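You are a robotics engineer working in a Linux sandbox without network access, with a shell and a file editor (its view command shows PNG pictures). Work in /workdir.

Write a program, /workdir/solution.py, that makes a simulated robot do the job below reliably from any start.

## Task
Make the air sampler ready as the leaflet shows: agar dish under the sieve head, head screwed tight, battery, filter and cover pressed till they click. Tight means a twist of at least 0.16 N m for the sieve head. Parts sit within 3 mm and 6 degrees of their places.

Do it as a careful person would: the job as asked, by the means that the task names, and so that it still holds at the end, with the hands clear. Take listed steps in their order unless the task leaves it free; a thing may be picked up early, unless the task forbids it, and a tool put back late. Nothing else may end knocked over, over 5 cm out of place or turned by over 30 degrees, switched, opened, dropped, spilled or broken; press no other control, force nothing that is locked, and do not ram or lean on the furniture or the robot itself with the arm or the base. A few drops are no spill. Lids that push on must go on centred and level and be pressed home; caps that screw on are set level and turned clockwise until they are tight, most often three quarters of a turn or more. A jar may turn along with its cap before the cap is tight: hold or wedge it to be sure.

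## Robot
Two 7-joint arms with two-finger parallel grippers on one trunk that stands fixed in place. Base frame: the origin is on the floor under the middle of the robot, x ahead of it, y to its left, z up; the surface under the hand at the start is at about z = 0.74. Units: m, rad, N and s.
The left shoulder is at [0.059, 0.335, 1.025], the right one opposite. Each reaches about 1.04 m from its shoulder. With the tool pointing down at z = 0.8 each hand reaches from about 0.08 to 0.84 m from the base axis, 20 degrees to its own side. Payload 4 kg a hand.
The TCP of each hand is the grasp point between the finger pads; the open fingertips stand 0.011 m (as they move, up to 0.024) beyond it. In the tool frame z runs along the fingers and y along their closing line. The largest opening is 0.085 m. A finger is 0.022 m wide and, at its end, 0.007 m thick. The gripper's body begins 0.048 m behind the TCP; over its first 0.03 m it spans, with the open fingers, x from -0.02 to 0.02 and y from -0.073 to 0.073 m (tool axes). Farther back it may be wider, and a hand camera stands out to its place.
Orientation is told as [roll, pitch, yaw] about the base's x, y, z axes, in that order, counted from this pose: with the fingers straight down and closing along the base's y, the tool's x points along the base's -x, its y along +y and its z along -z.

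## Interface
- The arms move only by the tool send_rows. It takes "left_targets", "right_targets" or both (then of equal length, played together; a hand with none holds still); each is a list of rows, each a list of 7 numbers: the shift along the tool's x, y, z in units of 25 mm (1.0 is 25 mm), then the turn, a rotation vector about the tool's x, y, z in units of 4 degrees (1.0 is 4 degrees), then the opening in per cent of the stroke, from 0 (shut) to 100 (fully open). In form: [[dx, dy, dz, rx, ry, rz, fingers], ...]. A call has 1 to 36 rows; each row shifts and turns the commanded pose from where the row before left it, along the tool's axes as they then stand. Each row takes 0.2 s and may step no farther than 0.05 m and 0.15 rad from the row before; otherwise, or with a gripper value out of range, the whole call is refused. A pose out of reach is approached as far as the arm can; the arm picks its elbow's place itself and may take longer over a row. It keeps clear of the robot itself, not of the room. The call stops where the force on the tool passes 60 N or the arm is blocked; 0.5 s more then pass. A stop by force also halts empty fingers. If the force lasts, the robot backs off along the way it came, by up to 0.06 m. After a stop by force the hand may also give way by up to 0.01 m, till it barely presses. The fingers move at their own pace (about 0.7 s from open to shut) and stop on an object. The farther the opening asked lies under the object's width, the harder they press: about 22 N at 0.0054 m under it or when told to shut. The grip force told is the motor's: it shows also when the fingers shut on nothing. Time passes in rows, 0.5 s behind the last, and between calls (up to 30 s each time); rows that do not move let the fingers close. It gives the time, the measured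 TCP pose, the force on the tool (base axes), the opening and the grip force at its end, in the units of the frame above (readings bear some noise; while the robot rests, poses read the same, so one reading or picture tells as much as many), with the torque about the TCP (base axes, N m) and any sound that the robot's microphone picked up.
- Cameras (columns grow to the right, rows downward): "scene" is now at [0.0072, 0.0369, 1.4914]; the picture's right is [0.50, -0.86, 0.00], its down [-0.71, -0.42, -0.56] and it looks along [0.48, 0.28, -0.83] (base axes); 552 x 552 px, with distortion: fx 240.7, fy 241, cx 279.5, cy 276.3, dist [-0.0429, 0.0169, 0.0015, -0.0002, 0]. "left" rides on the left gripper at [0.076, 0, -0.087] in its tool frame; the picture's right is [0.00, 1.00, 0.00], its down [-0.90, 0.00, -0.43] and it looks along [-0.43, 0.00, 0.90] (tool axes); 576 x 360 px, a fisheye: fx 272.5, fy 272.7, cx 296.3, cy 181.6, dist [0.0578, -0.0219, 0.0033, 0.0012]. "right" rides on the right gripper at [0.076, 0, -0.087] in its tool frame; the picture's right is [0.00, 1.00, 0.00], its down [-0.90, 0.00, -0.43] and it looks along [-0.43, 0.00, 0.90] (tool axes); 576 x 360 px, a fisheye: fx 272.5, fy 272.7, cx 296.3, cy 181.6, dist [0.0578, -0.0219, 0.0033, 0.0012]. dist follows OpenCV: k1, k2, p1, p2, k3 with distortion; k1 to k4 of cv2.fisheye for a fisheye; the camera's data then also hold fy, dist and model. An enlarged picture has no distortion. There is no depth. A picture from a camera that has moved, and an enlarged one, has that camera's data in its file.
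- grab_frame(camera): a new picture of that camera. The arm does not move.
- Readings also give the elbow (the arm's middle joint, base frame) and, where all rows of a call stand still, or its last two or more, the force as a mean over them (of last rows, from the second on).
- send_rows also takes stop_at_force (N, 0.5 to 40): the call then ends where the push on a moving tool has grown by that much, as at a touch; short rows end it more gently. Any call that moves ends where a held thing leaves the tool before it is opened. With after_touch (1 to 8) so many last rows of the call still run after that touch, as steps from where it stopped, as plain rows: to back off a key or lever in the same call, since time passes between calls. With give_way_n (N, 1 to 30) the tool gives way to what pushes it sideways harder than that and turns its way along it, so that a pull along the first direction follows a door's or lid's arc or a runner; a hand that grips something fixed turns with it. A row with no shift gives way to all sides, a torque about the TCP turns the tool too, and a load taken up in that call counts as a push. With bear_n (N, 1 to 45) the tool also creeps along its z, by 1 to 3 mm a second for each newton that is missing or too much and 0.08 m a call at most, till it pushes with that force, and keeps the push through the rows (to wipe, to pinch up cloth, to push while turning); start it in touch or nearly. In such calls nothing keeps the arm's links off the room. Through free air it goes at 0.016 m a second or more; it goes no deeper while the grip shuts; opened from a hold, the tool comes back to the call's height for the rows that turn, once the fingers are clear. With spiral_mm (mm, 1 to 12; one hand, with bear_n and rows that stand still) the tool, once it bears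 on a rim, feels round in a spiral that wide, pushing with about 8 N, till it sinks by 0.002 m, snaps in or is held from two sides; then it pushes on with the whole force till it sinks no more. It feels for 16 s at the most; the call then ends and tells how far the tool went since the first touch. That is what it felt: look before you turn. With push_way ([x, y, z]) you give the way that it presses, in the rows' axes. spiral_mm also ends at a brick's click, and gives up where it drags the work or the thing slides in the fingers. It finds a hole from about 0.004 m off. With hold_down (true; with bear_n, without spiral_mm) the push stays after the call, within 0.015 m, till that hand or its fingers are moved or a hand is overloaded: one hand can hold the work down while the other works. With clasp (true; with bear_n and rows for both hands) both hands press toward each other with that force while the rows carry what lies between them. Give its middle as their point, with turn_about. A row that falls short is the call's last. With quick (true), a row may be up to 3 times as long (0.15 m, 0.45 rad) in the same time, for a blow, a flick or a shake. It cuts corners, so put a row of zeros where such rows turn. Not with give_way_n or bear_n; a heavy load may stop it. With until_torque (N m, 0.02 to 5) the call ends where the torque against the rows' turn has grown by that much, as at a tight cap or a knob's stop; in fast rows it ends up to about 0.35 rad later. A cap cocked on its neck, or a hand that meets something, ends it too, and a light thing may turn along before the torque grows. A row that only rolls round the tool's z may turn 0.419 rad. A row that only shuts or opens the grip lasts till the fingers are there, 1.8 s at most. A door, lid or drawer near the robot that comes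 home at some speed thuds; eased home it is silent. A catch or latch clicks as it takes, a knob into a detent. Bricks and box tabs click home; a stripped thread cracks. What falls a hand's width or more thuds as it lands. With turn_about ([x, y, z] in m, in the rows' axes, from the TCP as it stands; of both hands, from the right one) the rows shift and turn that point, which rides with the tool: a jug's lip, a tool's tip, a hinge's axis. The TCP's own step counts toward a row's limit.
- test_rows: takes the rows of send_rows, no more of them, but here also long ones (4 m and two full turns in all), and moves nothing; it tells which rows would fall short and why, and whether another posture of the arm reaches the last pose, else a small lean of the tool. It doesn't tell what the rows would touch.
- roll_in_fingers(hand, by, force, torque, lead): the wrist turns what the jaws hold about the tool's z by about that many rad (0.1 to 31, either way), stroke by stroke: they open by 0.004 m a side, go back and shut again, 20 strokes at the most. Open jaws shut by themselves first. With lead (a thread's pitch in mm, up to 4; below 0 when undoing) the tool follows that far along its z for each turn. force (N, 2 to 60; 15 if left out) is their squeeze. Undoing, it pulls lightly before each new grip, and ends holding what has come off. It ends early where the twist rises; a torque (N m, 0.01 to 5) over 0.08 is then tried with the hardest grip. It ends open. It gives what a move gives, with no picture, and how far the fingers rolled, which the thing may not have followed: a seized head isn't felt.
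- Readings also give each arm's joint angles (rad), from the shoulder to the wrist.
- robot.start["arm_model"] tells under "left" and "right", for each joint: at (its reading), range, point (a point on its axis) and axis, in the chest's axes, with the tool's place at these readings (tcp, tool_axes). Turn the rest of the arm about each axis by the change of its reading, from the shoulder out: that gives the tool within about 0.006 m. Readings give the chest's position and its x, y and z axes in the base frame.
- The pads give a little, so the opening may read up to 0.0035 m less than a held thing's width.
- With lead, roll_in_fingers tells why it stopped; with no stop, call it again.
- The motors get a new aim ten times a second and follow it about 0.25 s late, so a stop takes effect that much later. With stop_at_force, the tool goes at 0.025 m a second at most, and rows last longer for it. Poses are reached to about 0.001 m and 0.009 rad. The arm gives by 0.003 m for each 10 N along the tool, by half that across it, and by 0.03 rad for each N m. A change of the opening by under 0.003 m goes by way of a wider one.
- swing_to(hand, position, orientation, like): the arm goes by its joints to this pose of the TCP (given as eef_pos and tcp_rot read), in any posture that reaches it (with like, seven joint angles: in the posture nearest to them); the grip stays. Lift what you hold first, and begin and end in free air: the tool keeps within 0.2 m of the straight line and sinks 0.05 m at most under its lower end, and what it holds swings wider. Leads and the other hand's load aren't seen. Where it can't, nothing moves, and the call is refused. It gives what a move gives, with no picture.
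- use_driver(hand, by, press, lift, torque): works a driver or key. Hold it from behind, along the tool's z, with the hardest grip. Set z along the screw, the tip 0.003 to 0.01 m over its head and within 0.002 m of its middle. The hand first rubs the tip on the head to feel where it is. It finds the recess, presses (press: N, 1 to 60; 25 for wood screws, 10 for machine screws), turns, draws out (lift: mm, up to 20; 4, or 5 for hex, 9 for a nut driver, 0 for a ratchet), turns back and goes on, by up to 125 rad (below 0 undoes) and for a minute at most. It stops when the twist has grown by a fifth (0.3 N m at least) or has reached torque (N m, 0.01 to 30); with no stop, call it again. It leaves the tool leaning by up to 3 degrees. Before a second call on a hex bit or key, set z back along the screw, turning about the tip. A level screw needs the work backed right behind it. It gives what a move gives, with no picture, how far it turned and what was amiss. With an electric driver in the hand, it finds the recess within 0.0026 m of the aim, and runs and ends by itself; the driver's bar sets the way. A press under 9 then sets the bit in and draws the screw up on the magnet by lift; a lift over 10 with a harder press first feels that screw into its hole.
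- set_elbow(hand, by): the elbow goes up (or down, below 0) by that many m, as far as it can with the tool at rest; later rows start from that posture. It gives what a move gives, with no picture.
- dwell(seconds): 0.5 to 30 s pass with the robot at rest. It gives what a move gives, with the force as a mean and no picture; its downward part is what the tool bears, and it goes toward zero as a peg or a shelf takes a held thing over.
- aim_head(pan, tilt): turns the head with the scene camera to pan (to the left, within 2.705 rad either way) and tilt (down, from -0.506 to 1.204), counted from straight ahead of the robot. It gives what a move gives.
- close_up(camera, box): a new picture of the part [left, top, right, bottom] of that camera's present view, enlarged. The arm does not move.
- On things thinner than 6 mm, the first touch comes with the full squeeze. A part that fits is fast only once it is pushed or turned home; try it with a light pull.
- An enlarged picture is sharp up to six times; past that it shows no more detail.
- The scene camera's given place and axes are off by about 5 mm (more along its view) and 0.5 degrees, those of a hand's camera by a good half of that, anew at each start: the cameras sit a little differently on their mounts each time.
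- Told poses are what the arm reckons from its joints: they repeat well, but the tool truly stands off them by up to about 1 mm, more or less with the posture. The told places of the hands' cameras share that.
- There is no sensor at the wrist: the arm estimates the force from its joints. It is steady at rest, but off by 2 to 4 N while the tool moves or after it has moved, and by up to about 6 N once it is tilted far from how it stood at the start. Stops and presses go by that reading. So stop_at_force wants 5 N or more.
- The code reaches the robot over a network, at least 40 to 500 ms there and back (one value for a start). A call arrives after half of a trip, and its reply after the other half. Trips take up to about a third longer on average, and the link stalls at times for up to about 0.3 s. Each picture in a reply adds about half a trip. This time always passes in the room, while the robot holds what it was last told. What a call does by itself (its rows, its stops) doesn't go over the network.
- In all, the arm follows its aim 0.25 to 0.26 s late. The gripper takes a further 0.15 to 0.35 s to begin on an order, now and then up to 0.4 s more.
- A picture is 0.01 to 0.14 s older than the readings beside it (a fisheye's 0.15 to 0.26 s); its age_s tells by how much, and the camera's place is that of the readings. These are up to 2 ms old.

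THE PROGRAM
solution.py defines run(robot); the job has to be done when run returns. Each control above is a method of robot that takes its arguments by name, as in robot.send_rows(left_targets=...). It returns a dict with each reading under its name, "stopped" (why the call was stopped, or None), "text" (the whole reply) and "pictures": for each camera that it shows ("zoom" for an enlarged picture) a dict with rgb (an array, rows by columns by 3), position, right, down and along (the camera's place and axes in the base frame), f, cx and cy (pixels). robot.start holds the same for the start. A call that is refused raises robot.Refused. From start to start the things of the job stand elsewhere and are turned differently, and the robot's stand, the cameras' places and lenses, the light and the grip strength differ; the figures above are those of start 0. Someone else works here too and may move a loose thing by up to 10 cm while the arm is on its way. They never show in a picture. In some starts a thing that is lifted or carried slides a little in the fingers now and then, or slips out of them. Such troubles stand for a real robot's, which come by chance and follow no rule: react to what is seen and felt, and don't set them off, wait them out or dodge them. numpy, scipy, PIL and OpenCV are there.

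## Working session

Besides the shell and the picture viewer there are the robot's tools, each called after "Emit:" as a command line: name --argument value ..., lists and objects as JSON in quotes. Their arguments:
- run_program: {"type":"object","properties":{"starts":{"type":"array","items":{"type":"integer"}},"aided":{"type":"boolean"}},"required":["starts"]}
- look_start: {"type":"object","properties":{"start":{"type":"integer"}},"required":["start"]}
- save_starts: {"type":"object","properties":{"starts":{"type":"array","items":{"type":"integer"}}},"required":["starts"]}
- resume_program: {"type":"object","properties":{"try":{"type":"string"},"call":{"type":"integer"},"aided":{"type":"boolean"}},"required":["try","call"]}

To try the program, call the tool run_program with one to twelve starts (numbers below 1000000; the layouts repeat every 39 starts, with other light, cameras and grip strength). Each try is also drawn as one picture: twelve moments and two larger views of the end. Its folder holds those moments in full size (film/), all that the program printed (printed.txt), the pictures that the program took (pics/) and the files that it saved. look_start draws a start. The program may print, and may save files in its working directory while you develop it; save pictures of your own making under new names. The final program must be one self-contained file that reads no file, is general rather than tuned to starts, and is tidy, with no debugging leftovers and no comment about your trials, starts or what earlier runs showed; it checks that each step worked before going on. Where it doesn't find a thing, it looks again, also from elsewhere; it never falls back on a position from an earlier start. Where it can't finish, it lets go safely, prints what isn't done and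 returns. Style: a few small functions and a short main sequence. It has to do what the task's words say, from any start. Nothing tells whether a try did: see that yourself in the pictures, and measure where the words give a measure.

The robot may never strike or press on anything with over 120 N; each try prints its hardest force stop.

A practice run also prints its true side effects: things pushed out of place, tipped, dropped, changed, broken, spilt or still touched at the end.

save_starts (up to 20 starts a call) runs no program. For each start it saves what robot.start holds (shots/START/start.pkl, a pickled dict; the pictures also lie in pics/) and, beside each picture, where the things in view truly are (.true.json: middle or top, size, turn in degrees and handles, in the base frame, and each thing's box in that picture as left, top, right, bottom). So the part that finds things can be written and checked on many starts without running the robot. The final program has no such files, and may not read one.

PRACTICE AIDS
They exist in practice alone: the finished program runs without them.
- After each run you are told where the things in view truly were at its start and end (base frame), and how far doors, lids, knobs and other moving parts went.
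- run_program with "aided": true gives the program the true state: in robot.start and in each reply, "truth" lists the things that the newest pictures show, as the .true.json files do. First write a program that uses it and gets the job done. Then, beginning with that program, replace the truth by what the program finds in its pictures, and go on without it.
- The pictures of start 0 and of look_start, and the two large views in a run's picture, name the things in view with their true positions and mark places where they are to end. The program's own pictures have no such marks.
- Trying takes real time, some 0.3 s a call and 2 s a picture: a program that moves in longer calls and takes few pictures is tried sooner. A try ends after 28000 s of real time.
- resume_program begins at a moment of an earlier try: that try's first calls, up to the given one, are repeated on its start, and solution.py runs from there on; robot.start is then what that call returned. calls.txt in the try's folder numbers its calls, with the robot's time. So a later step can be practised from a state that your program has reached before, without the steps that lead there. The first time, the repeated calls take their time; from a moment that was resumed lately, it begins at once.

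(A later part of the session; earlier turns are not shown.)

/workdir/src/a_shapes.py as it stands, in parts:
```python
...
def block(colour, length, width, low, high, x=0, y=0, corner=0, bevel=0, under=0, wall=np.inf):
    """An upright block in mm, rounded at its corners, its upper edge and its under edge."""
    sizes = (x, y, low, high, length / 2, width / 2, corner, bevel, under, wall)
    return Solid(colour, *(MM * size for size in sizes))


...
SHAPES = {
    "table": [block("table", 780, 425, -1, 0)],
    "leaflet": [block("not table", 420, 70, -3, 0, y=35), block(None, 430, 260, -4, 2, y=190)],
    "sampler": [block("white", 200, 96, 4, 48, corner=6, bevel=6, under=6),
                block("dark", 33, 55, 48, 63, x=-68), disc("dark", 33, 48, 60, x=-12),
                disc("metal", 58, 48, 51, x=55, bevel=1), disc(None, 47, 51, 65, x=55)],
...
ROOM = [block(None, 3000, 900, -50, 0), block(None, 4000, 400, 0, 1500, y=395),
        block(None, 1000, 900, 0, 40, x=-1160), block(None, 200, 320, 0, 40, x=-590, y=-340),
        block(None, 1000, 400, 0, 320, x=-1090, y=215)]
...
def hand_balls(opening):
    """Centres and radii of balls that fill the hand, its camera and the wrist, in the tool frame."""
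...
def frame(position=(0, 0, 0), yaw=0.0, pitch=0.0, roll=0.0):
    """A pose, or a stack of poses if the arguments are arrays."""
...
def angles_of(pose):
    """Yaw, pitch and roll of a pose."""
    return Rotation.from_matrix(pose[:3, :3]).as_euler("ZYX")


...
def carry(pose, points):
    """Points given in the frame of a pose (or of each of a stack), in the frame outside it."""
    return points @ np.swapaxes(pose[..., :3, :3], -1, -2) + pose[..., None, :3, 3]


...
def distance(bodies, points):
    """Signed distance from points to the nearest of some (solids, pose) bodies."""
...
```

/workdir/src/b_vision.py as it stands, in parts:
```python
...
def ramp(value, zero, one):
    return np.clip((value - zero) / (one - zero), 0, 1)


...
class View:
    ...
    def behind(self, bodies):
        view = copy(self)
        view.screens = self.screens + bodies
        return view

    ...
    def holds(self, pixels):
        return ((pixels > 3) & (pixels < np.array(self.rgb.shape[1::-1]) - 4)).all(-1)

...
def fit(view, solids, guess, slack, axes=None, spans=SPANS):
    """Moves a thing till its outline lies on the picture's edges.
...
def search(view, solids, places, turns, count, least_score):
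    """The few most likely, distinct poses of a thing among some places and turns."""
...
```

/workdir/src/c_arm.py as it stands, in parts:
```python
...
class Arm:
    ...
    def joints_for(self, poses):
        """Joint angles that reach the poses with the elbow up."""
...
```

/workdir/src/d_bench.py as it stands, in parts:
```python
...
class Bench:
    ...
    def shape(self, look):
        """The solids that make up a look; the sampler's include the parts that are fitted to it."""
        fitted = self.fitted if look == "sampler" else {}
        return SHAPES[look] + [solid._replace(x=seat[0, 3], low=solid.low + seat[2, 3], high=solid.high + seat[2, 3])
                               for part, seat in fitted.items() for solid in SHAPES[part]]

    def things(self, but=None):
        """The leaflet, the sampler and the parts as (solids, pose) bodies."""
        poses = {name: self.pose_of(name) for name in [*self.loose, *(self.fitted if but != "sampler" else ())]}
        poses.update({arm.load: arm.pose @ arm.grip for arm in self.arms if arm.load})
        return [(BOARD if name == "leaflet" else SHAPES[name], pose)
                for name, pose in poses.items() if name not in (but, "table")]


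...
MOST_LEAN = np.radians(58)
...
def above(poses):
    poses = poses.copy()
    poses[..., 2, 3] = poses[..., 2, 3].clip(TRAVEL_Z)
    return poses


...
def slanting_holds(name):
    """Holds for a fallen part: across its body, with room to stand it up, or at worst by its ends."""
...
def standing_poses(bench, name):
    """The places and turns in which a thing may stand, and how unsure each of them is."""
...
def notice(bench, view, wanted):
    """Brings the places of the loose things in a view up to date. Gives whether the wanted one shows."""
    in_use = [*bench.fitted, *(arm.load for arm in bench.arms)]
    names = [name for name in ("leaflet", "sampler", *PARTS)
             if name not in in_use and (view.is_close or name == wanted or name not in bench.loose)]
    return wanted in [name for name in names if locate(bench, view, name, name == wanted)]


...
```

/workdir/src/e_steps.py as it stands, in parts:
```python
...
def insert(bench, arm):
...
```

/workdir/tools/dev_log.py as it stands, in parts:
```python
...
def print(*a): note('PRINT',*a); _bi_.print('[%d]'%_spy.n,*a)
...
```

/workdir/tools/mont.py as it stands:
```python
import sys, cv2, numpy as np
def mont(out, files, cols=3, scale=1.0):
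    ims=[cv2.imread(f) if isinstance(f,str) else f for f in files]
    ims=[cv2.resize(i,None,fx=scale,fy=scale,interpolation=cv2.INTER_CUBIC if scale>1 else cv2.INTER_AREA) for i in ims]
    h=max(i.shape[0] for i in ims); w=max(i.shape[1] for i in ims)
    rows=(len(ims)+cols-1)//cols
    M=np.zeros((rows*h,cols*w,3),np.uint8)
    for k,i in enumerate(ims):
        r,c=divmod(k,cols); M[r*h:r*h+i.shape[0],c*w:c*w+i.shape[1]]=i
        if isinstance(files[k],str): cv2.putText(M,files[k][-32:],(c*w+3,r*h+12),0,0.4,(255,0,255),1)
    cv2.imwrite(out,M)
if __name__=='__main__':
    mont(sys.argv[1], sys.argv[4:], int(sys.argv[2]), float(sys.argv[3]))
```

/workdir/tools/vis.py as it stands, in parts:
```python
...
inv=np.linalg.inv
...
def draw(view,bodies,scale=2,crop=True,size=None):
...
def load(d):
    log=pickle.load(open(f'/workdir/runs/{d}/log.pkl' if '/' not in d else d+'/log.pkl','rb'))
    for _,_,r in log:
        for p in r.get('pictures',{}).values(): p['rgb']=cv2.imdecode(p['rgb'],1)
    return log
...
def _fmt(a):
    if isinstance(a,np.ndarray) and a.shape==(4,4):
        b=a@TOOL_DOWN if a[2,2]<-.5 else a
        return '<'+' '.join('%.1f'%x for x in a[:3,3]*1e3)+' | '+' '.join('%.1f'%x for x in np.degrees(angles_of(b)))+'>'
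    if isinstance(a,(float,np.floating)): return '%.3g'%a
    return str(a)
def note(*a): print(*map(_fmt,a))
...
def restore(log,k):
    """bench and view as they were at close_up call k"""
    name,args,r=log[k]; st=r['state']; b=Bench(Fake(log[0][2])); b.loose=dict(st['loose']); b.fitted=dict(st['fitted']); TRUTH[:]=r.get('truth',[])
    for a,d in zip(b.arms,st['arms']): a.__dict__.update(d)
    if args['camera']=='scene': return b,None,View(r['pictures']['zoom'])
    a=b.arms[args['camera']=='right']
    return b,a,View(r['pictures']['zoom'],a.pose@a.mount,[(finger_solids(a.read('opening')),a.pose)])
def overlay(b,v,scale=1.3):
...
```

View /workdir/tmp/o.png

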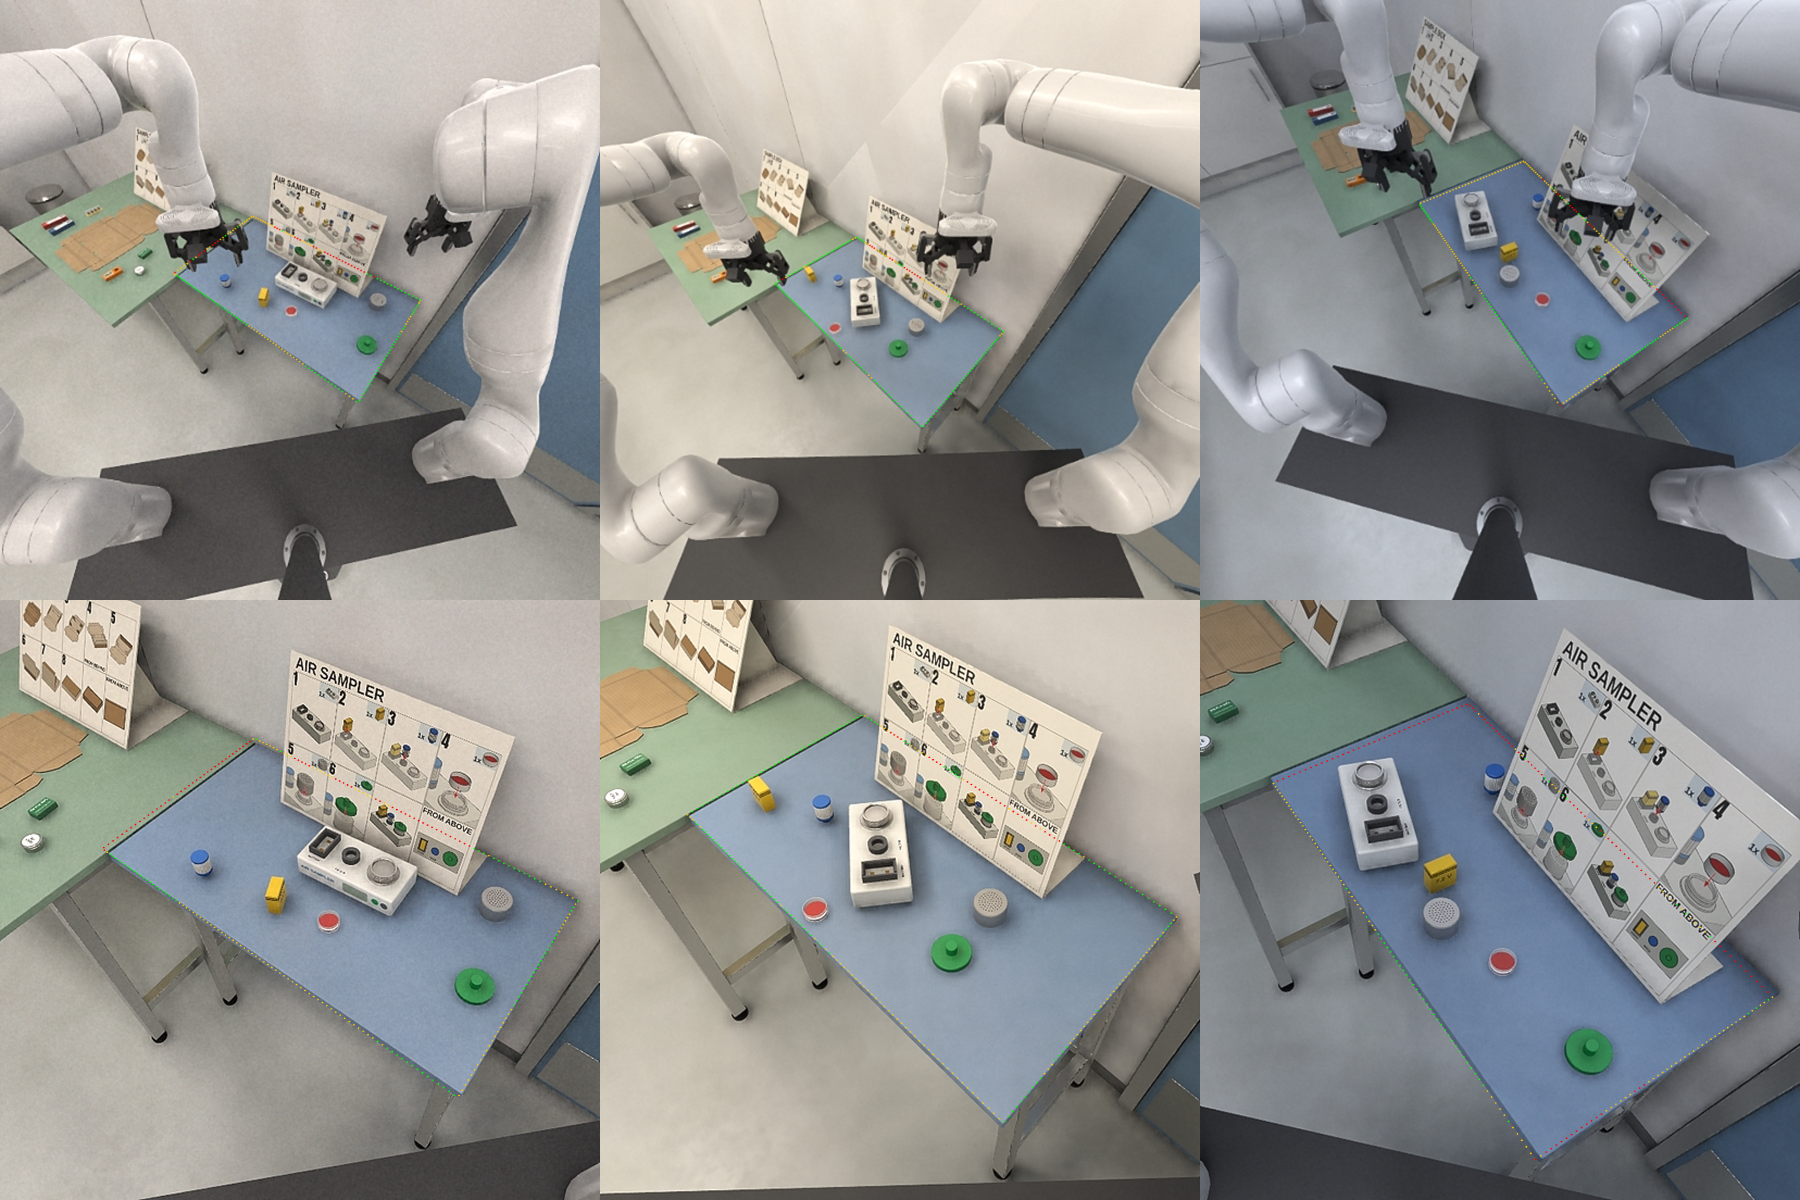

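```bash
cd /workdir && grep -v "   step\|travel\|calibrate" runs/024_start49/notes.txt | cut -c1-180 | sed -n 42,80p;  grep "plan take\|leaflet" runs/015_start10/notes.txt | head -20;  grep -v "   step\|travel\|calibrate" runs/024_start48/notes.txt | cut -c1-180 | sed -n 38,70p
```

```text
[25 52] gripped 0.044 25.6
[26 54] plan put the battery in 0.6583 left <615.7 211.9 831.7 | -154.3 -0.2 0.3>
[28 58]   local leaflet 0.6632 <593.2 -83.6 740.0 | -137.1 -0.0 68.0> 
[28 58]   local sampler 0.9373 <679.2 243.6 740.3 | 25.9 -0.1 -0.0> MISS [ 0.1 -0.4  0.8] tilt 0
[28 58]   local dish 0.2308 <464.7 7.1 740.0 | -0.0 -0.0 -0.0> MISS [13.7  9.1  0.6] tilt 0
[28 58]   local head 0.3636 <502.1 98.5 740.0 | -0.1 0.0 -0.0> MISS [1.1 0.5 0.1] tilt 0
[28 58] plan put the battery in 0.5373 left <617.3 213.7 831.8 | -154.2 -0.2 0.3>
[29 58]   load 0.9815 <618.0 211.7 861.1 | -154.5 -0.4 -0.1> MISS [ 0.1 -0.3 -0.6] tilt 0 slid <0.5 0.0 -0.0 | -0.0 -0.4 0.1>
[29 58] plan put the battery in 0.5459 left <616.8 213.5 831.8 | -154.2 0.2 0.4>
[32 63]   load 0.9908 <618.0 213.5 808.7 | -154.1 0.0 -0.1> MISS [ 0.  -0.5  0.1] tilt 0 slid <0.0 -0.0 -0.0 | 0.0 0.0 -0.0>
[32 63]   local sampler 0.9904 <678.9 243.3 740.4 | 25.7 -0.0 -0.0> MISS [-0.1 -0.7  0.9] tilt 0
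[32 63] plan put the battery in 0.5466 left <616.5 213.4 831.9 | -154.4 0.1 0.4>
[32 63] correction [ -0.43   0.33 -20.28]
[33 67]    .. send_rows {'stop_at_force': 7} stopped in row 12 (left hand): the force on the tool changed by as much as was asked; the commanded pose now l None [-0.9, 0.5, 0.5] [-
[33 67] down 0.05389 [ 0.37  0.03 -5.88] [-0.9  0.5  0.5]
[34 69]    .. send_rows {'stop_at_force': 22} None snap [-8.9, 2.4, 19.2] [-0.3, 0.8, 0.1]
[34 69] pressed 0.04788 [-8.9  2.4 19.2]
[37 73]   local sampler 0.9635 <677.5 243.4 740.3 | 25.6 0.0 0.1> MISS [-1.5 -0.6  0.8] tilt 0
[37 73]   inspect battery True 0.9643 <-0.4 -0.1 0.2 | -0.2 0.7 -0.1> MISS [-0.8 -0.1  0.9] tilt 0
[37 73] plan take the filter inf left <792.5 66.3 785.7 | 0.1 -0.0 -0.0> 0.032
[37 73] PRINT Trouble: no hand has room to take the filter
[41 78] plan take the filter inf left <792.5 66.3 785.7 | 0.1 -0.0 -0.0> 0.032
[41 78] PRINT Trouble: no hand has room to take the filter
[43 80] plan take the filter inf left <792.5 66.3 785.7 | 0.1 -0.0 -0.0> 0.032
[43 80] PRINT Trouble: no hand has room to take the filter
[45 82] plan take the filter inf left <792.5 66.3 785.7 | 0.1 -0.0 -0.0> 0.032
[45 82] PRINT Trouble: no hand has room to take the filter
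[47 85] plan take the filter inf left <792.5 66.3 785.7 | 0.1 -0.0 -0.0> 0.032
[47 85] PRINT Trouble: no hand has room to take the filter
[49 87] plan take the filter inf left <792.5 66.3 785.7 | 0.1 -0.0 -0.0> 0.032
[49 87] PRINT Trouble: no hand has room to take the filter
[51 90] plan take the filter inf left <792.5 66.3 785.7 | 0.1 -0.0 -0.0> 0.032
[51 90] PRINT Trouble: no hand has room to take the filter
[53 92] plan take the filter inf left <792.5 66.3 785.7 | 0.1 -0.0 -0.0> 0.032
[53 92] PRINT Trouble: no hand has room to take the filter
[55 94] plan take the filter inf left <792.5 66.3 785.7 | 0.1 -0.0 -0.0> 0.032
[55 94] PRINT Trouble: no hand has room to take the filter
[57 97] plan take the filter inf left <792.5 66.3 785.7 | 0.1 -0.0 -0.0> 0.032
[57 97] PRINT Trouble: no hand has room to take the filter
[13 25]   search leaflet 0.6777 0.9554 <592.3 -80.3 740.0 | -137.0 0.0 68.0>  [0.68 0.96 0.65 0.7 ]
[17 40]   local leaflet 0.807 <592.7 -82.7 740.0 | -136.9 0.0 68.0> 
[17 40] plan take the battery 0.7373 left <573.0 114.5 783.2 | -138.6 -0.0 -0.0> 0.044
[19 44]   local leaflet 0.7917 <589.7 -85.1 740.0 | -137.1 0.0 68.0> 
[19 44] plan take the battery 0.6126 left <574.0 115.3 783.2 | -139.2 0.0 -0.0> 0.044
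[26 57]   local leaflet 0.6814 <590.1 -86.1 740.0 | -137.1 0.0 68.0> 
[35 72] plan take the filter 3.997 left <792.4 77.0 786.5 | 99.9 45.0 0.0> 0.032
[37 78]   local leaflet 0.9211 <586.2 -84.2 740.0 | -137.0 0.0 68.0> 
[37 78] plan take the filter 3.491 left <791.7 77.5 786.5 | 99.8 45.0 -0.0> 0.032
[44 90]   local leaflet 0.8264 <591.2 -87.2 740.0 | -137.0 -0.0 68.0> 
[52 104] plan take the dish 1.635 left <449.6 -2.7 771.8 | 80.0 8.0 0.0> 0.038
[54 108]   local leaflet 1 <588.8 -84.7 740.0 | -136.9 -0.0 68.0> 
[54 108] plan take the dish 1.572 left <450.3 -0.5 771.8 | 80.0 8.0 0.0> 0.038
[61 124]   local leaflet 0.5714 <589.2 -84.9 740.0 | -137.1 -0.0 68.0> 
[69 137] plan take the head 0.3392 left <498.8 97.6 776.7 | 159.8 8.0 0.0> 0.054
[71 141]   local leaflet 1 <589.4 -85.2 740.0 | -137.0 -0.0 68.0> 
[71 141] plan take the head 0.338 left <498.2 98.6 776.7 | 159.9 8.0 0.0> 0.054
[78 155]   local leaflet 0.4762 <589.8 -85.5 740.0 | -136.7 -0.0 68.0> 
[88 177]   local leaflet 0.5882 <589.3 -87.3 740.0 | -137.1 -0.0 68.0> 
[139 310] plan take the cover 1.169 left <342.7 -133.7 778.9 | -130.1 -8.0 0.0> 0.018
[29 66]   local leaflet 0.4186 <721.3 4.7 740.0 | -135.1 -0.0 68.0> 
[29 66]   sighting battery 0.7809 0.6406 <805.6 396.9 740.0 | 10.9 0.0 -0.0> MISS [12.6 -1.1 14.4] tilt 90
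[29 66]   sighting battery 0.6596 0.6311 <796.8 383.7 740.0 | 97.8 -0.0 0.0> MISS [  3.8 -14.3  14.3] tilt 90
[29 66]   sighting battery 0.788 0.7705 <803.8 396.7 790.7 | 10.6 0.0 -0.0> MISS [10.8 -1.3 14.4] tilt 90
[29 66]   sighting battery 0.7588 0.5966 <788.7 393.9 790.7 | 10.5 -0.0 -0.0> MISS [-4.3 -4.1 14.4] tilt 90
[29 66]   sighting battery 0.7477 0.7549 <795.0 383.7 790.7 | 100.7 -0.0 0.0> MISS [  2.  -14.3  14.4] tilt 90
[29 66]   sighting battery 0.7035 0.9833 <797.3 373.0 751.2 | -156.5 90.0 103.1> MISS [-0.3 -0.   0.2] tilt 90
[29 66]   sighting battery 0.6144 0.6696 <788.3 423.1 751.2 | -161.3 90.0 -80.9> MISS [-0.5  0.1  0.2] tilt 90
[29 66] plan take the battery inf left <789.5 415.5 751.2 | 23.5 -90.0 76.9> 0.044
[29 66] PRINT Trouble: no hand has room to take the battery
[31 71] plan take the battery inf left <789.5 415.5 751.2 | 23.5 -90.0 76.9> 0.044
[31 71] PRINT Trouble: no hand has room to take the battery
[33 74] plan take the battery inf left <789.5 415.5 751.2 | 23.5 -90.0 76.9> 0.044
[33 74] PRINT Trouble: no hand has room to take the battery
[35 77] plan take the battery inf left <789.5 415.5 751.2 | 23.5 -90.0 76.9> 0.044
[35 77] PRINT Trouble: no hand has room to take the battery
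[37 80] plan take the battery inf left <789.5 415.5 751.2 | 23.5 -90.0 76.9> 0.044
[37 80] PRINT Trouble: no hand has room to take the battery
[39 83] plan take the battery inf left <789.5 415.5 751.2 | 23.5 -90.0 76.9> 0.044
[39 83] PRINT Trouble: no hand has room to take the battery
[41 86] plan take the battery inf left <789.5 415.5 751.2 | 23.5 -90.0 76.9> 0.044
[41 86] PRINT Trouble: no hand has room to take the battery
[43 89] plan take the battery inf left <789.5 415.5 751.2 | 23.5 -90.0 76.9> 0.044
[43 89] PRINT Trouble: no hand has room to take the battery
[45 92] plan take the battery inf left <789.5 415.5 751.2 | 23.5 -90.0 76.9> 0.044
[45 92] PRINT Trouble: no hand has room to take the battery
[47 95] plan take the battery inf left <789.5 415.5 751.2 | 23.5 -90.0 76.9> 0.044
[47 95] PRINT Trouble: no hand has room to take the battery
[49 98] plan take the battery inf left <789.5 415.5 751.2 | 23.5 -90.0 76.9> 0.044
[49 98] PRINT Trouble: no hand has room to take the battery
[51 101] plan take the battery inf left <789.5 415.5 751.2 | 23.5 -90.0 76.9> 0.044
[51 101] PRINT Trouble: no hand has room to take the battery
[53 104] plan take the battery inf left <789.5 415.5 751.2 | 23.5 -90.0 76.9> 0.044
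```

```bash
cd /workdir && cat > tmp/v1.py <<'EOF'
import sys; sys.path.insert(0,'tools')
from vis import *
ims=[]
for s,k in ((48,29),(48,31),(49,19),(49,21),(45,20),(45,22)):
    log=load(f'024_start{s}')
    b,a,v=restore(log,k)
    ims.append(overlay(b,v,1.05))
cv2.imwrite('tmp/o.png',np.vstack([np.hstack(ims[:3]),np.hstack(ims[3:])]))
EOF
python3 tmp/v1.py
```

```text
Traceback (most recent call last):
  File "/workdir/tmp/v1.py", line 6, in <module>
    b,a,v=restore(log,k)
          ~~~~~~~^^^^^^^
  File "/workdir/tools/vis.py", line 50, in restore
    name,args,r=log[k]; st=r['state']; b=Bench(Fake(log[0][2])); b.loose=dict(st['loose']); b.fitted=dict(st['fitted']); TRUTH[:]=r.get('truth',[])
                           ~^^^^^^^^^
KeyError: 'state'
```

View /workdir/tmp/o.png

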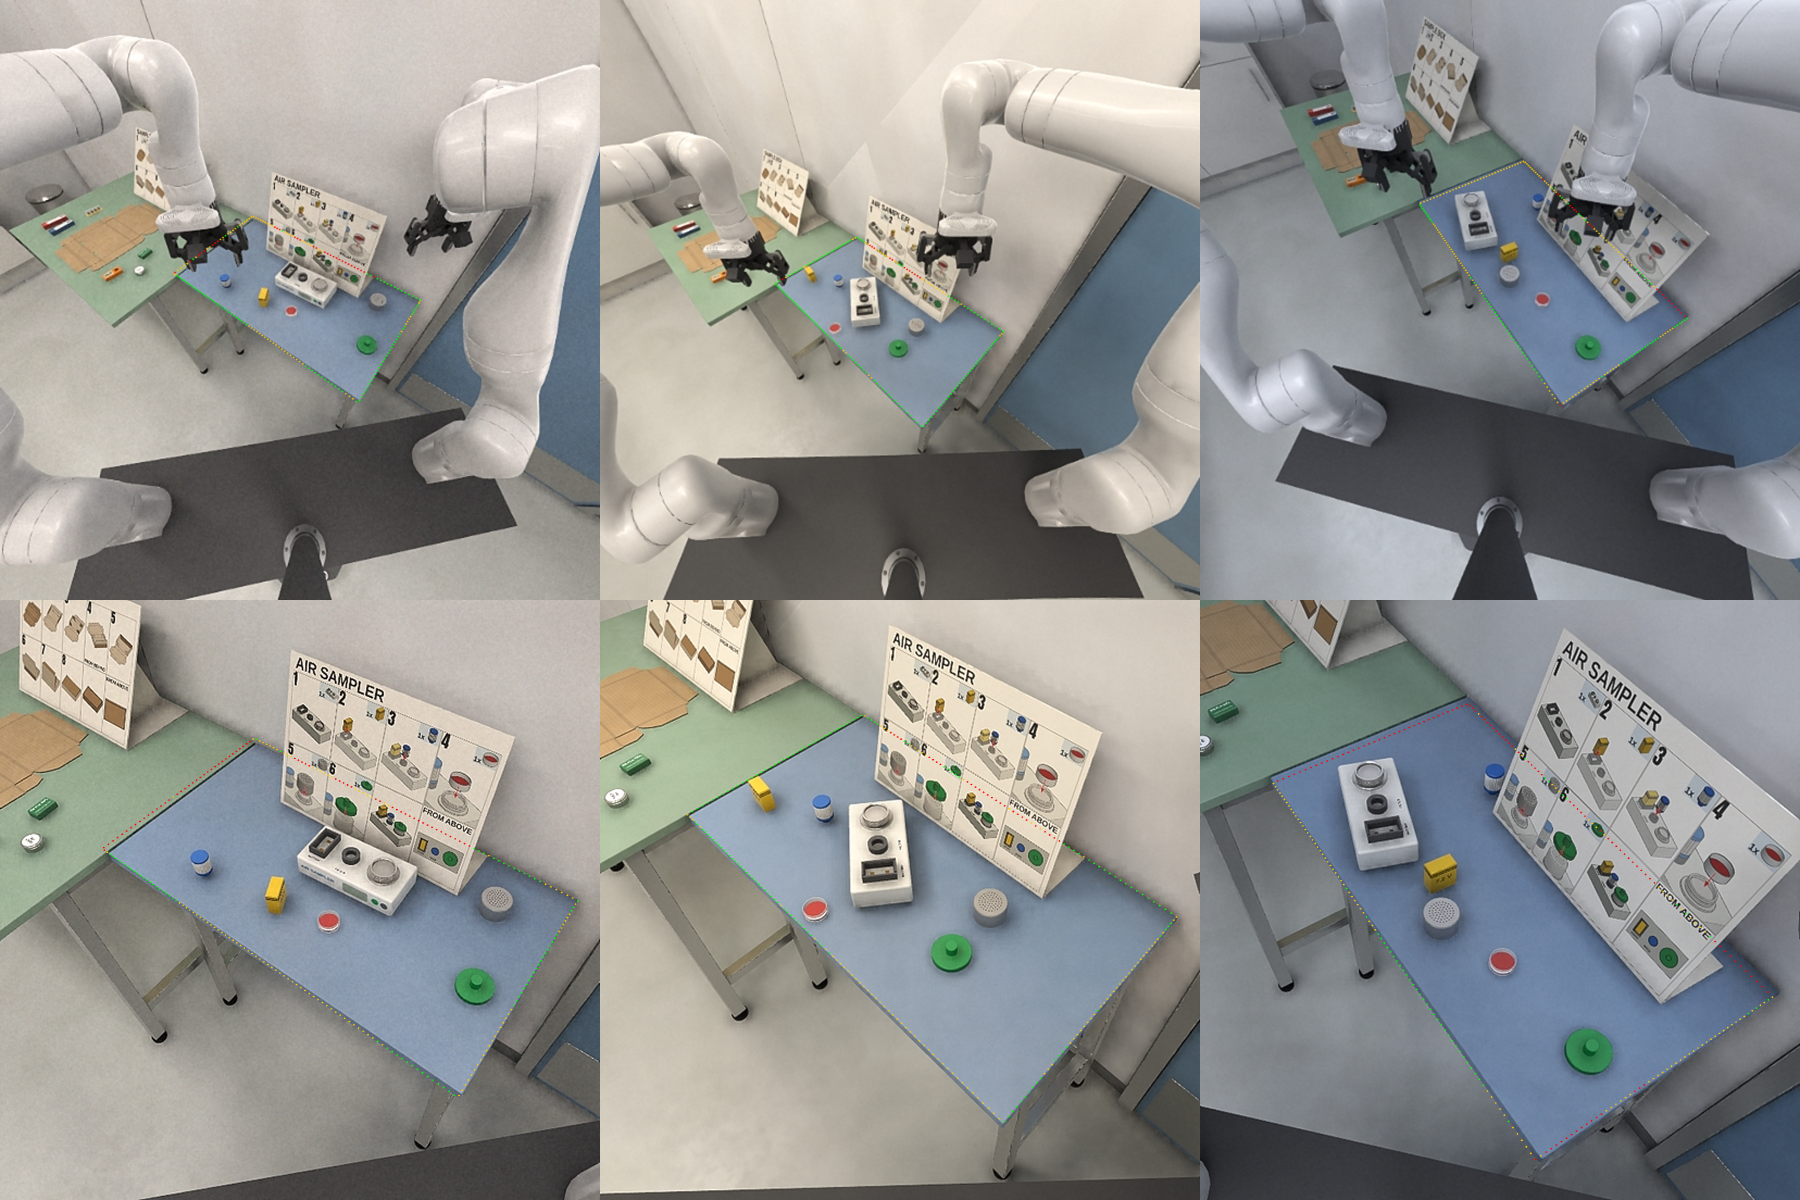

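```bash
cd /workdir && cat > tools/t_why.py <<'EOF'
import sys; sys.path.insert(0,'tools')
from vis import *
def why(b,name,top=14):
    rows=[]
    for arm,(pen,width,tools) in product(b.arms,[*holds(name),*slanting_holds(name)]):
        poses=b.loose[name]@tools; c,r=hand_balls(width+.016)
        way=np.array([poses+s*(above(poses)-poses) for s in (0,.12,.35,1)])
        strain=arm.strain(way); pts=carry(way,c)
        names=[n for n in [*b.loose,*b.fitted] if n not in(name,'table')]
        bodies=[([s],b.loose['table']) for s in ROOM]+b.things(name); lab=['table','wall','r2','r3','r4']+names
        room=np.array([(distance([x],pts)-r).min(-1) for x in bodies])
        for i,p in enumerate(poses):
            if p[2,2]>-np.cos(MOST_LEAN): continue
            j,w=np.unravel_index(room[:,:,i].argmin(),room.shape[:2])
            bad=max(strain[:,i].max()-1,0)*30+max(-room[j,w,i]*1e3,0)
            ball=(distance([bodies[j]],pts[w,i])-r).argmin()
            rows.append((bad,arm.side,round(width,3),_fmt(p),strain[:,i].round(2),arm.joints_for(p)[3:],lab[j],w,round(room[j,w,i]*1e3,1),c[ball]*1e3))
    for r in sorted(rows,key=lambda r:r[0])[:top]: print(*r[1:])
if __name__=='__main__':
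    from vis import _fmt
    log=load(sys.argv[1]); b,a,v=restore(log,int(sys.argv[2]))
    if len(sys.argv)>4: notice(b,v,sys.argv[3])
    note(inv(b.loose['table'])@b.loose[sys.argv[3]],inv(b.loose['leaflet'])@b.loose[sys.argv[3]],b.arms[0].links,b.arms[0].shoulder)
    why(b,sys.argv[3])
EOF
python3 tools/t_why.py 024_start49 37 filter; python3 tools/t_why.py 024_start48 29 battery x | tail -15
```

```text
<-134.4 102.7 -0.0 | 135.6 -0.0 -0.0> <-248.0 9.7 -24.0 | 160.8 39.1 61.1> [0.42 0.31 0.31] [0.06 0.33 1.02]
left 0.032 <790.3 78.8 780.8 | 100.1 54.0 -0.0> [0.51 0.49 0.47 0.51] [ 0.72 -1.06  1.15  1.9 ] leaflet 0 -3.2 [ 4.   30.95  7.52]
left 0.032 <790.5 77.7 782.5 | -79.9 -45.0 0.0> [0.57 0.57 0.57 0.68] [ 0.68 -0.87  1.12 -1.41] leaflet 0 -3.7 [ -4.   -30.95   7.52]
left 0.032 <790.5 77.7 782.5 | 100.1 45.0 -0.0> [0.57 0.57 0.57 0.68] [ 0.68 -0.87  1.12  1.74] leaflet 0 -3.7 [ 4.   30.95  7.52]
left 0.032 <790.3 78.8 780.8 | -79.9 -54.0 0.0> [0.51 0.49 0.47 0.51] [ 0.72 -1.06  1.15 -1.24] sampler 0 -4.4 [  82.    0. -102.]
left 0.032 <790.9 75.7 786.5 | 100.1 45.0 -0.0> [0.58 0.57 0.58 0.69] [ 0.68 -0.87  1.12  1.73] leaflet 0 -4.8 [ 4.  31.   7.5]
left 0.032 <790.9 75.7 786.5 | -79.9 -45.0 0.0> [0.58 0.57 0.58 0.69] [ 0.68 -0.87  1.12 -1.41] leaflet 0 -4.8 [ -4.  -31.    7.5]
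left 0.032 <788.2 78.2 780.8 | 110.1 54.0 -0.0> [0.16 0.13 0.07 0.  ] [ 1.01 -1.23  0.93  2.01] leaflet 0 -6.4 [ 4.   30.95  7.52]
left 0.032 <788.5 77.2 782.5 | 110.1 45.0 -0.0> [0.09 0.08 0.09 0.17] [ 0.95 -0.98  0.89  1.76] leaflet 0 -6.7 [ 4.   30.95  7.52]
left 0.032 <788.5 77.2 782.5 | -69.9 -45.0 0.0> [0.09 0.08 0.09 0.17] [ 0.95 -0.98  0.89 -1.38] leaflet 0 -6.7 [ -4.   -30.95   7.52]
left 0.032 <789.3 75.2 786.5 | 110.1 45.0 -0.0> [0.1  0.09 0.1  0.18] [ 0.95 -0.98  0.89  1.75] leaflet 0 -7.5 [ 4.  31.   7.5]
left 0.032 <789.3 75.2 786.5 | -69.9 -45.0 0.0> [0.1  0.09 0.1  0.18] [ 0.95 -0.98  0.89 -1.39] leaflet 0 -7.5 [ -4.  -31.    7.5]
left 0.032 <790.2 72.7 787.9 | 110.1 32.0 -0.0> [0.41 0.42 0.45 0.62] [ 0.77 -0.6   0.96  1.37] leaflet 1 -8.3 [ 4.  31.   7.5]
left 0.032 <790.2 72.7 787.9 | -69.9 -32.0 0.0> [0.41 0.42 0.45 0.62] [ 0.77 -0.6   0.96 -1.77] leaflet 1 -8.3 [ -4.  -31.    7.5]
left 0.032 <786.2 77.3 780.8 | 120.1 54.0 -0.0> [0.35 0.3  0.21 0.04] [ 1.22 -1.46  0.75  2.14] leaflet 1 -8.7 [ 4.   30.95  7.52]
<-316.8 -104.7 11.2 | -22.0 90.0 103.1> <-314.4 -66.9 195.4 | -90.0 22.0 34.8> [0.42 0.31 0.31] [0.06 0.33 1.02]
left 0.044 <791.9 402.6 766.6 | -79.6 -45.0 -0.0> [1.82 1.82 1.82 1.82] [ 0.   -0.77  1.68 -1.38] table 0 6.0 [ 8.   33.5  15.49]
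left 0.044 <791.9 402.6 766.6 | 100.4 45.0 0.0> [1.82 1.82 1.82 1.82] [ 0.   -0.77  1.68  1.76] table 0 6.0 [ -8.   -33.5   15.49]
left 0.044 <792.2 400.9 767.6 | -79.6 -36.0 -0.0> [1.82 1.82 1.82 1.82] [ 0.   -0.62  1.66 -1.43] table 0 6.3 [ 8.   33.5  15.49]
left 0.044 <792.2 400.9 767.6 | 100.4 36.0 0.0> [1.82 1.82 1.82 1.82] [ 0.   -0.62  1.66  1.71] table 0 6.3 [ -8.   -33.5   15.49]
left 0.044 <793.0 396.3 767.4 | -79.6 -15.0 -0.0> [1.64 1.82 1.82 1.82] [ 0.1  -0.26  1.58 -1.55] table 0 6.4 [ 8.   33.5  15.49]
left 0.044 <793.0 396.3 767.4 | 100.4 15.0 0.0> [1.64 1.82 1.82 1.82] [ 0.1  -0.26  1.58  1.59] table 0 6.4 [ -8.   -33.5   15.49]
left 0.044 <794.1 390.3 766.9 | -79.6 10.0 -0.0> [1.82 1.82 1.82 1.82] [ 0.    0.17  1.66 -1.73] table 0 6.3 [-8.   33.5  15.49]
left 0.044 <794.1 390.3 766.9 | 100.4 -10.0 0.0> [1.82 1.82 1.82 1.82] [0.   0.17 1.66 1.41] table 0 6.3 [  8.   -33.5   15.49]
left 0.044 <794.9 385.7 767.9 | -79.6 30.0 -0.0> [1.82 1.82 1.82 1.82] [ 0.    0.5   1.74 -1.83] table 0 6.5 [-8.   33.5  15.49]
left 0.044 <794.9 385.7 767.9 | 100.4 -30.0 0.0> [1.82 1.82 1.82 1.82] [0.   0.5  1.74 1.31] table 0 6.5 [  8.   -33.5   15.49]
left 0.044 <795.5 382.9 766.6 | -79.7 45.0 -0.0> [1.82 1.82 1.82 1.82] [ 0.    0.74  1.8  -1.89] table 0 6.0 [-8.   33.5  15.49]
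left 0.044 <795.5 382.9 766.6 | 100.3 -45.0 0.0> [1.82 1.82 1.82 1.82] [0.   0.74 1.8  1.26] table 0 6.0 [  8.   -33.5   15.49]
left 0.044 <795.7 381.4 765.1 | -79.7 54.0 -0.0> [1.82 1.82 1.82 1.82] [ 0.    0.87  1.85 -1.91] table 0 5.5 [-8.   33.5  15.49]
left 0.051 <792.7 398.0 767.2 | 10.4 0.0 -0.0> [1.82 1.82 1.82 1.82] [ 0.   -0.    1.64  3.05] table 0 9.5 [-8.   36.85 13.72]
```

```bash
cd /workdir && cat > tools/t_leaflet.py <<'EOF'
import sys; sys.path.insert(0,'tools')
from vis import *
from vis import _fmt
import glob,os
from multiprocessing import Pool
def one(d):
    log=load(d); out=[]; T=None
    for _,_,r in log:
        for t in r.get('truth',[]):
            if t['name']=='leaflet' and T is None: T=frame([*t['centre'][:2],.74],np.radians(t['yaw']))@frame((0,-.057,0))
    ks=[k for k,(name,args,r) in enumerate(log) if name=='close_up' and 'state' in r]
    k0=[k for k in ks if log[k][1]['camera']=='scene'][0]
    k1=[k for k in ks if k>k0 and log[k][1]['camera']!='scene'][0]
    for k in (k0,k1):
        b,a,v=restore(log,k); b.loose.pop('leaflet',None); v=v.behind(b.things('leaflet'))
        places,turns,slack=standing_poses(b,'leaflet'); res=[]
        for score,g in search(v,SHAPES['leaflet'],places,turns,8,.3):
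            p,s=fit(v,SHAPES['leaflet'],g,slack); e=inv(T)@p
            res.append((score+s,'%.2f %.2f [%.0f %.0f %.0f %.1f]'%(score,s,*(e[:3,3]*1e3),np.degrees(angles_of(e)[0]))))
        out.append(f'{d} {k} '+' | '.join(x[1] for x in sorted(res)[::-1][:3]))
    return out
runs=[os.path.basename(x) for p in sys.argv[1:] for x in sorted(glob.glob(f'runs/{p}*'))]
with Pool(2) as P: rows=P.map(one,runs)
for i in (0,1):
    for r in rows: print(r[i])
EOF
time python3 tools/t_leaflet.py 015 021 024
```

```text
015_start1 13 0.71 0.85 [-5 11 -0 0.1] | 0.52 0.72 [-66 10 -0 0.1] | 0.44 0.43 [-7 65 -0 -16.8]
015_start10 13 0.68 0.96 [-5 -2 -0 -0.0] | 0.65 0.70 [-70 -2 -0 -0.1]
015_start2 13 0.68 0.98 [-5 -5 -0 -0.5] | 0.44 0.40 [29 40 -0 -16.8] | 0.45 0.37 [-65 16 -0 -14.5]
015_start3 13 0.70 0.90 [10 -1 -0 0.3] | 0.43 0.48 [-3 51 -0 14.5] | 0.45 0.39 [-65 27 -0 -11.5]
015_start5 13 0.69 0.89 [-0 -9 -0 -0.3] | 0.44 0.49 [8 48 -0 -18.0] | 0.47 0.36 [-75 29 -0 -17.8]
015_start7 13 0.68 0.96 [-7 -1 -0 -0.3] | 0.46 0.59 [-70 30 -0 -13.2] | 0.44 0.31 [21 68 0 -25.8]
021_start12 13 0.67 0.88 [-4 -13 -0 -0.6] | 0.46 0.38 [-62 6 -0 -15.0] | 0.41 0.32 [-45 -37 0 12.1]
021_start14 13 0.70 0.89 [2 -16 0 -0.6] | 0.44 0.37 [-102 31 -0 -15.8] | 0.46 0.32 [-56 1 -0 -13.5]
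021_start15 13 0.66 0.85 [6 -7 -0 1.0] | 0.45 0.37 [-156 44 0 -19.3]
021_start16 13 0.70 0.98 [2 -1 -0 0.1] | 0.47 0.31 [-65 20 -0 -15.2] | 0.46 0.29 [88 -4 0 -16.9]
021_start17 13 0.68 0.97 [-15 -7 -0 0.4] | 0.48 0.71 [-58 -7 -0 0.4] | 0.44 0.48 [8 42 -0 -17.5]
021_start18 13 0.68 0.90 [5 10 -0 0.9] | 0.41 0.46 [-61 40 0 -15.0] | 0.37 0.21 [80 32 0 -16.5]
021_start19 13 0.68 0.84 [14 3 0 0.2] | 0.46 0.38 [-77 32 0 -13.8] | 0.43 0.19 [-117 52 -0 -17.0]
021_start40 13 0.70 0.95 [3 7 -0 -0.2] | 0.53 0.73 [-57 8 0 -0.2] | 0.44 0.30 [-145 57 0 -19.5]
021_start46 13 0.70 0.85 [3 -2 -0 -0.5] | 0.43 0.29 [18 61 0 -24.1]
021_start56 13 0.66 0.94 [8 -5 -0 0.4] | 0.43 0.40 [-7 48 -0 16.6] | 0.46 0.35 [-55 10 -0 -12.4]
024_start39 13 0.67 0.94 [7 -19 -0 0.1] | 0.42 0.56 [-3 39 0 -18.5] | 0.46 0.32 [188 40 0 19.6]
024_start41 13 0.67 0.96 [-7 9 0 -0.5] | 0.46 0.71 [-59 10 -0 -0.6] | 0.45 0.45 [-0 57 0 17.8]
024_start42 13 0.70 0.91 [5 7 -0 -1.1] | 0.46 0.55 [-53 31 0 -11.3] | 0.44 0.40 [-11 57 -0 14.9]
024_start43 13 0.67 0.79 [14 4 -0 0.6] | 0.44 0.49 [12 53 -0 -15.1] | 0.44 0.30 [-147 32 -0 -10.8]
024_start44 13 0.70 0.90 [-6 -2 -0 0.7] | 0.46 0.51 [2 55 0 -18.3] | 0.47 0.41 [-64 24 -0 -12.6]
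024_start45 13 0.54 0.63 [10 -16 -0 0.5] | 0.47 0.56 [-49 -36 -0 -20.0] | 0.43 0.52 [-8 36 -0 17.1]
024_start47 13 0.64 0.82 [3 -1 -0 -0.1] | 0.42 0.43 [-26 51 -0 16.2] | 0.46 0.32 [-68 11 -0 -6.2]
024_start48 13 0.67 0.94 [-4 -8 -0 0.6] | 0.48 0.33 [-78 6 0 -8.7] | 0.42 0.35 [-176 49 -0 -17.5]
024_start49 13 0.67 0.84 [-8 6 -0 -0.3] | 0.64 0.69 [-88 6 -0 -0.3] | 0.44 0.55 [-122 52 -0 -14.3]
024_start50 13 0.66 0.93 [-12 4 -0 0.0] | 0.44 0.49 [8 55 -0 -18.8] | 0.52 0.41 [-120 -140 -0 12.9]
024_start51 13 0.69 0.88 [-2 9 -0 -0.3] | 0.45 0.48 [-61 39 0 -14.8]
024_start52 19 0.47 0.85 [2 1 -0 -0.0] | 0.39 0.36 [12 55 0 -17.0] | 0.37 0.37 [29 -36 -0 16.2]
015_start1 17 0.62 0.78 [-37 -0 -0 0.2] | 0.59 0.30 [186 -96 -0 7.9] | 0.54 0.35 [141 -102 -0 7.8]
015_start10 17 0.64 0.93 [4 -0 0 0.1] | 0.64 0.74 [-61 -0 -0 0.1] | 0.52 0.59 [104 0 -0 0.2]
015_start2 17 0.67 0.92 [-0 -1 0 -0.3] | 0.64 0.40 [219 13 -0 4.5] | 0.49 0.28 [-83 54 0 -18.7]
015_start3 17 0.69 0.95 [8 -2 0 -0.3] | 0.52 0.28 [237 52 0 17.1] | 0.50 0.27 [-27 43 0 -18.6]
015_start5 17 0.68 0.92 [-3 0 -0 0.1] | 0.59 0.41 [202 1 0 0.1] | 0.55 0.32 [164 11 -0 3.9]
015_start7 17 0.58 0.91 [-75 -3 -0 -0.3] | 0.58 0.89 [-18 -3 -0 -0.3] | 0.65 0.20 [-172 85 -0 6.4]
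021_start12 19 0.65 0.95 [0 -1 0 -0.2] | 0.49 0.29 [86 9 -0 10.8] | 0.52 0.26 [178 29 0 12.3]
021_start14 19 0.66 0.90 [-1 2 -0 -0.2] | 0.62 0.34 [218 22 -0 6.3] | 0.57 0.26 [173 19 -0 6.8]
021_start15 19 0.42 0.83 [19 -3 -0 0.4] | 0.45 0.54 [210 -1 -0 0.4] | 0.46 0.30 [194 50 0 17.6]
021_start16 20 0.64 0.93 [6 -1 -0 0.2] | 0.52 0.35 [-197 -11 0 5.7] | 0.45 0.35 [-36 34 -0 -16.8]
021_start17 19 0.58 0.73 [-34 2 -0 -0.1] | 0.62 0.19 [46 -123 0 8.3] | 0.49 0.31 [158 -20 0 -14.7]
021_start18 19 0.73 0.94 [-2 -1 0 0.2] | 0.52 0.23 [71 11 0 8.3]
021_start19 19 0.45 0.63 [-116 -1 -0 0.3] | 0.47 0.34 [-182 58 0 -17.7] | 0.53 0.24 [-222 21 -0 -8.3]
021_start40 19 0.70 0.97 [-3 1 -0 0.2] | 0.53 0.86 [-64 1 0 0.2] | 0.50 0.36 [3 45 0 -14.0]
021_start46 19 0.75 0.83 [25 -5 0 -0.3] | 0.66 0.28 [35 69 -0 -16.8] | 0.64 0.17 [92 36 0 -19.6]
021_start56 19 0.61 0.93 [-1 -0 -0 -0.3] | 0.58 0.28 [5 -139 -0 7.3] | 0.49 0.27 [172 -33 -0 -20.7]
024_start39 19 0.71 0.97 [-2 -2 0 -0.4] | 0.45 0.30 [-53 42 0 17.5] | 0.46 0.17 [29 41 0 -14.9]
024_start41 19 0.69 0.99 [-2 1 -0 -0.2] | 0.47 0.29 [27 61 -0 -13.1] | 0.45 0.26 [174 37 -0 16.9]
024_start42 19 0.65 0.94 [8 -1 -0 -0.5] | 0.54 0.33 [64 24 0 8.9] | 0.40 0.25 [107 -4 -0 -20.9]
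024_start43 19 0.75 0.93 [-1 -3 0 0.6] | 0.70 0.35 [-17 57 -0 18.0] | 0.46 0.29 [69 15 0 -8.5]
024_start44 19 0.63 0.88 [11 -1 -0 -0.1] | 0.56 0.27 [67 17 -0 9.3] | 0.37 0.05 [-123 -138 0 -17.6]
024_start45 20 0.53 0.68 [3 2 0 -0.2] | 0.51 0.27 [-200 -8 0 8.8] | 0.39 0.30 [-68 4 -0 -19.5]
024_start47 19 0.71 0.88 [-12 -3 0 0.0] | 0.65 0.69 [-84 -3 -0 0.0] | 0.52 0.28 [-76 53 0 6.2]
024_start48 19 0.65 0.96 [-2 1 -0 -0.0] | 0.51 0.29 [179 45 0 14.8] | 0.50 0.28 [-39 42 -0 -13.7]
024_start49 19 0.33 0.13 [-265 27 -0 -3.7]
024_start50 19 0.64 0.85 [12 -1 -0 -0.0] | 0.53 0.69 [61 -2 -0 -0.0] | 0.50 0.41 [-33 24 0 -8.5]
024_start51 19 0.66 0.97 [-1 -1 0 -0.3] | 0.50 0.31 [79 9 0 9.0] | 0.50 0.27 [-16 48 -0 -15.7]
024_start52 25 0.69 0.96 [-3 -2 -0 -0.2] | 0.48 0.75 [-52 -2 -0 -0.2] | 0.44 0.27 [-8 58 -0 18.3]
real	0m14.028s
user	0m24.535s
sys	0m0.901s
```

```bash
cd /workdir && cat > tmp/v1.py <<'EOF'
import sys; sys.path.insert(0,'tools')
from vis import *
ims=[]
for s,k in ((45,13),(52,19),(49,21),(45,20)):
    log=load(f'024_start{s}')
    t=[t for _,_,r in log for t in r.get('truth',[]) if t['name']=='leaflet'][0]; print(t)
    T=frame([*t['centre'][:2],.74],np.radians(t['yaw']))@frame((0,-.057,0),roll=np.radians(68))
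    b,a,v=restore(log,k)
    im=draw(v,[([block('metal',420,315,-3,0,y=157.5)],T)],crop=False,size=480)
    m=ramp(cv2.GaussianBlur(np.abs(v.maps['rim']),(0,0),4),.008,.025)
    ims.append(np.vstack([im,cv2.resize((m*255).astype(np.uint8),(480,480))[...,None].repeat(3,2)]))
cv2.imwrite('tmp/o.png',np.hstack(ims))
EOF
python3 tmp/v1.py
```

```text
{'name': 'leaflet', 'centre': [0.759, -0.179, 0.887], 'size': [0.42, 0.121, 0.295], 'yaw': -135.0, 'tilt': 0, 'foot_top_z': [0.74, 1.035]}
{'name': 'leaflet', 'centre': [0.724, -0.073, 0.887], 'size': [0.42, 0.121, 0.295], 'yaw': -135.0, 'tilt': 0, 'foot_top_z': [0.74, 1.035]}
{'name': 'leaflet', 'centre': [0.629, -0.127, 0.887], 'size': [0.42, 0.121, 0.295], 'yaw': -137.0, 'tilt': 0, 'foot_top_z': [0.74, 1.035]}
{'name': 'leaflet', 'centre': [0.759, -0.179, 0.887], 'size': [0.42, 0.121, 0.295], 'yaw': -135.0, 'tilt': 0, 'foot_top_z': [0.74, 1.035]}
```

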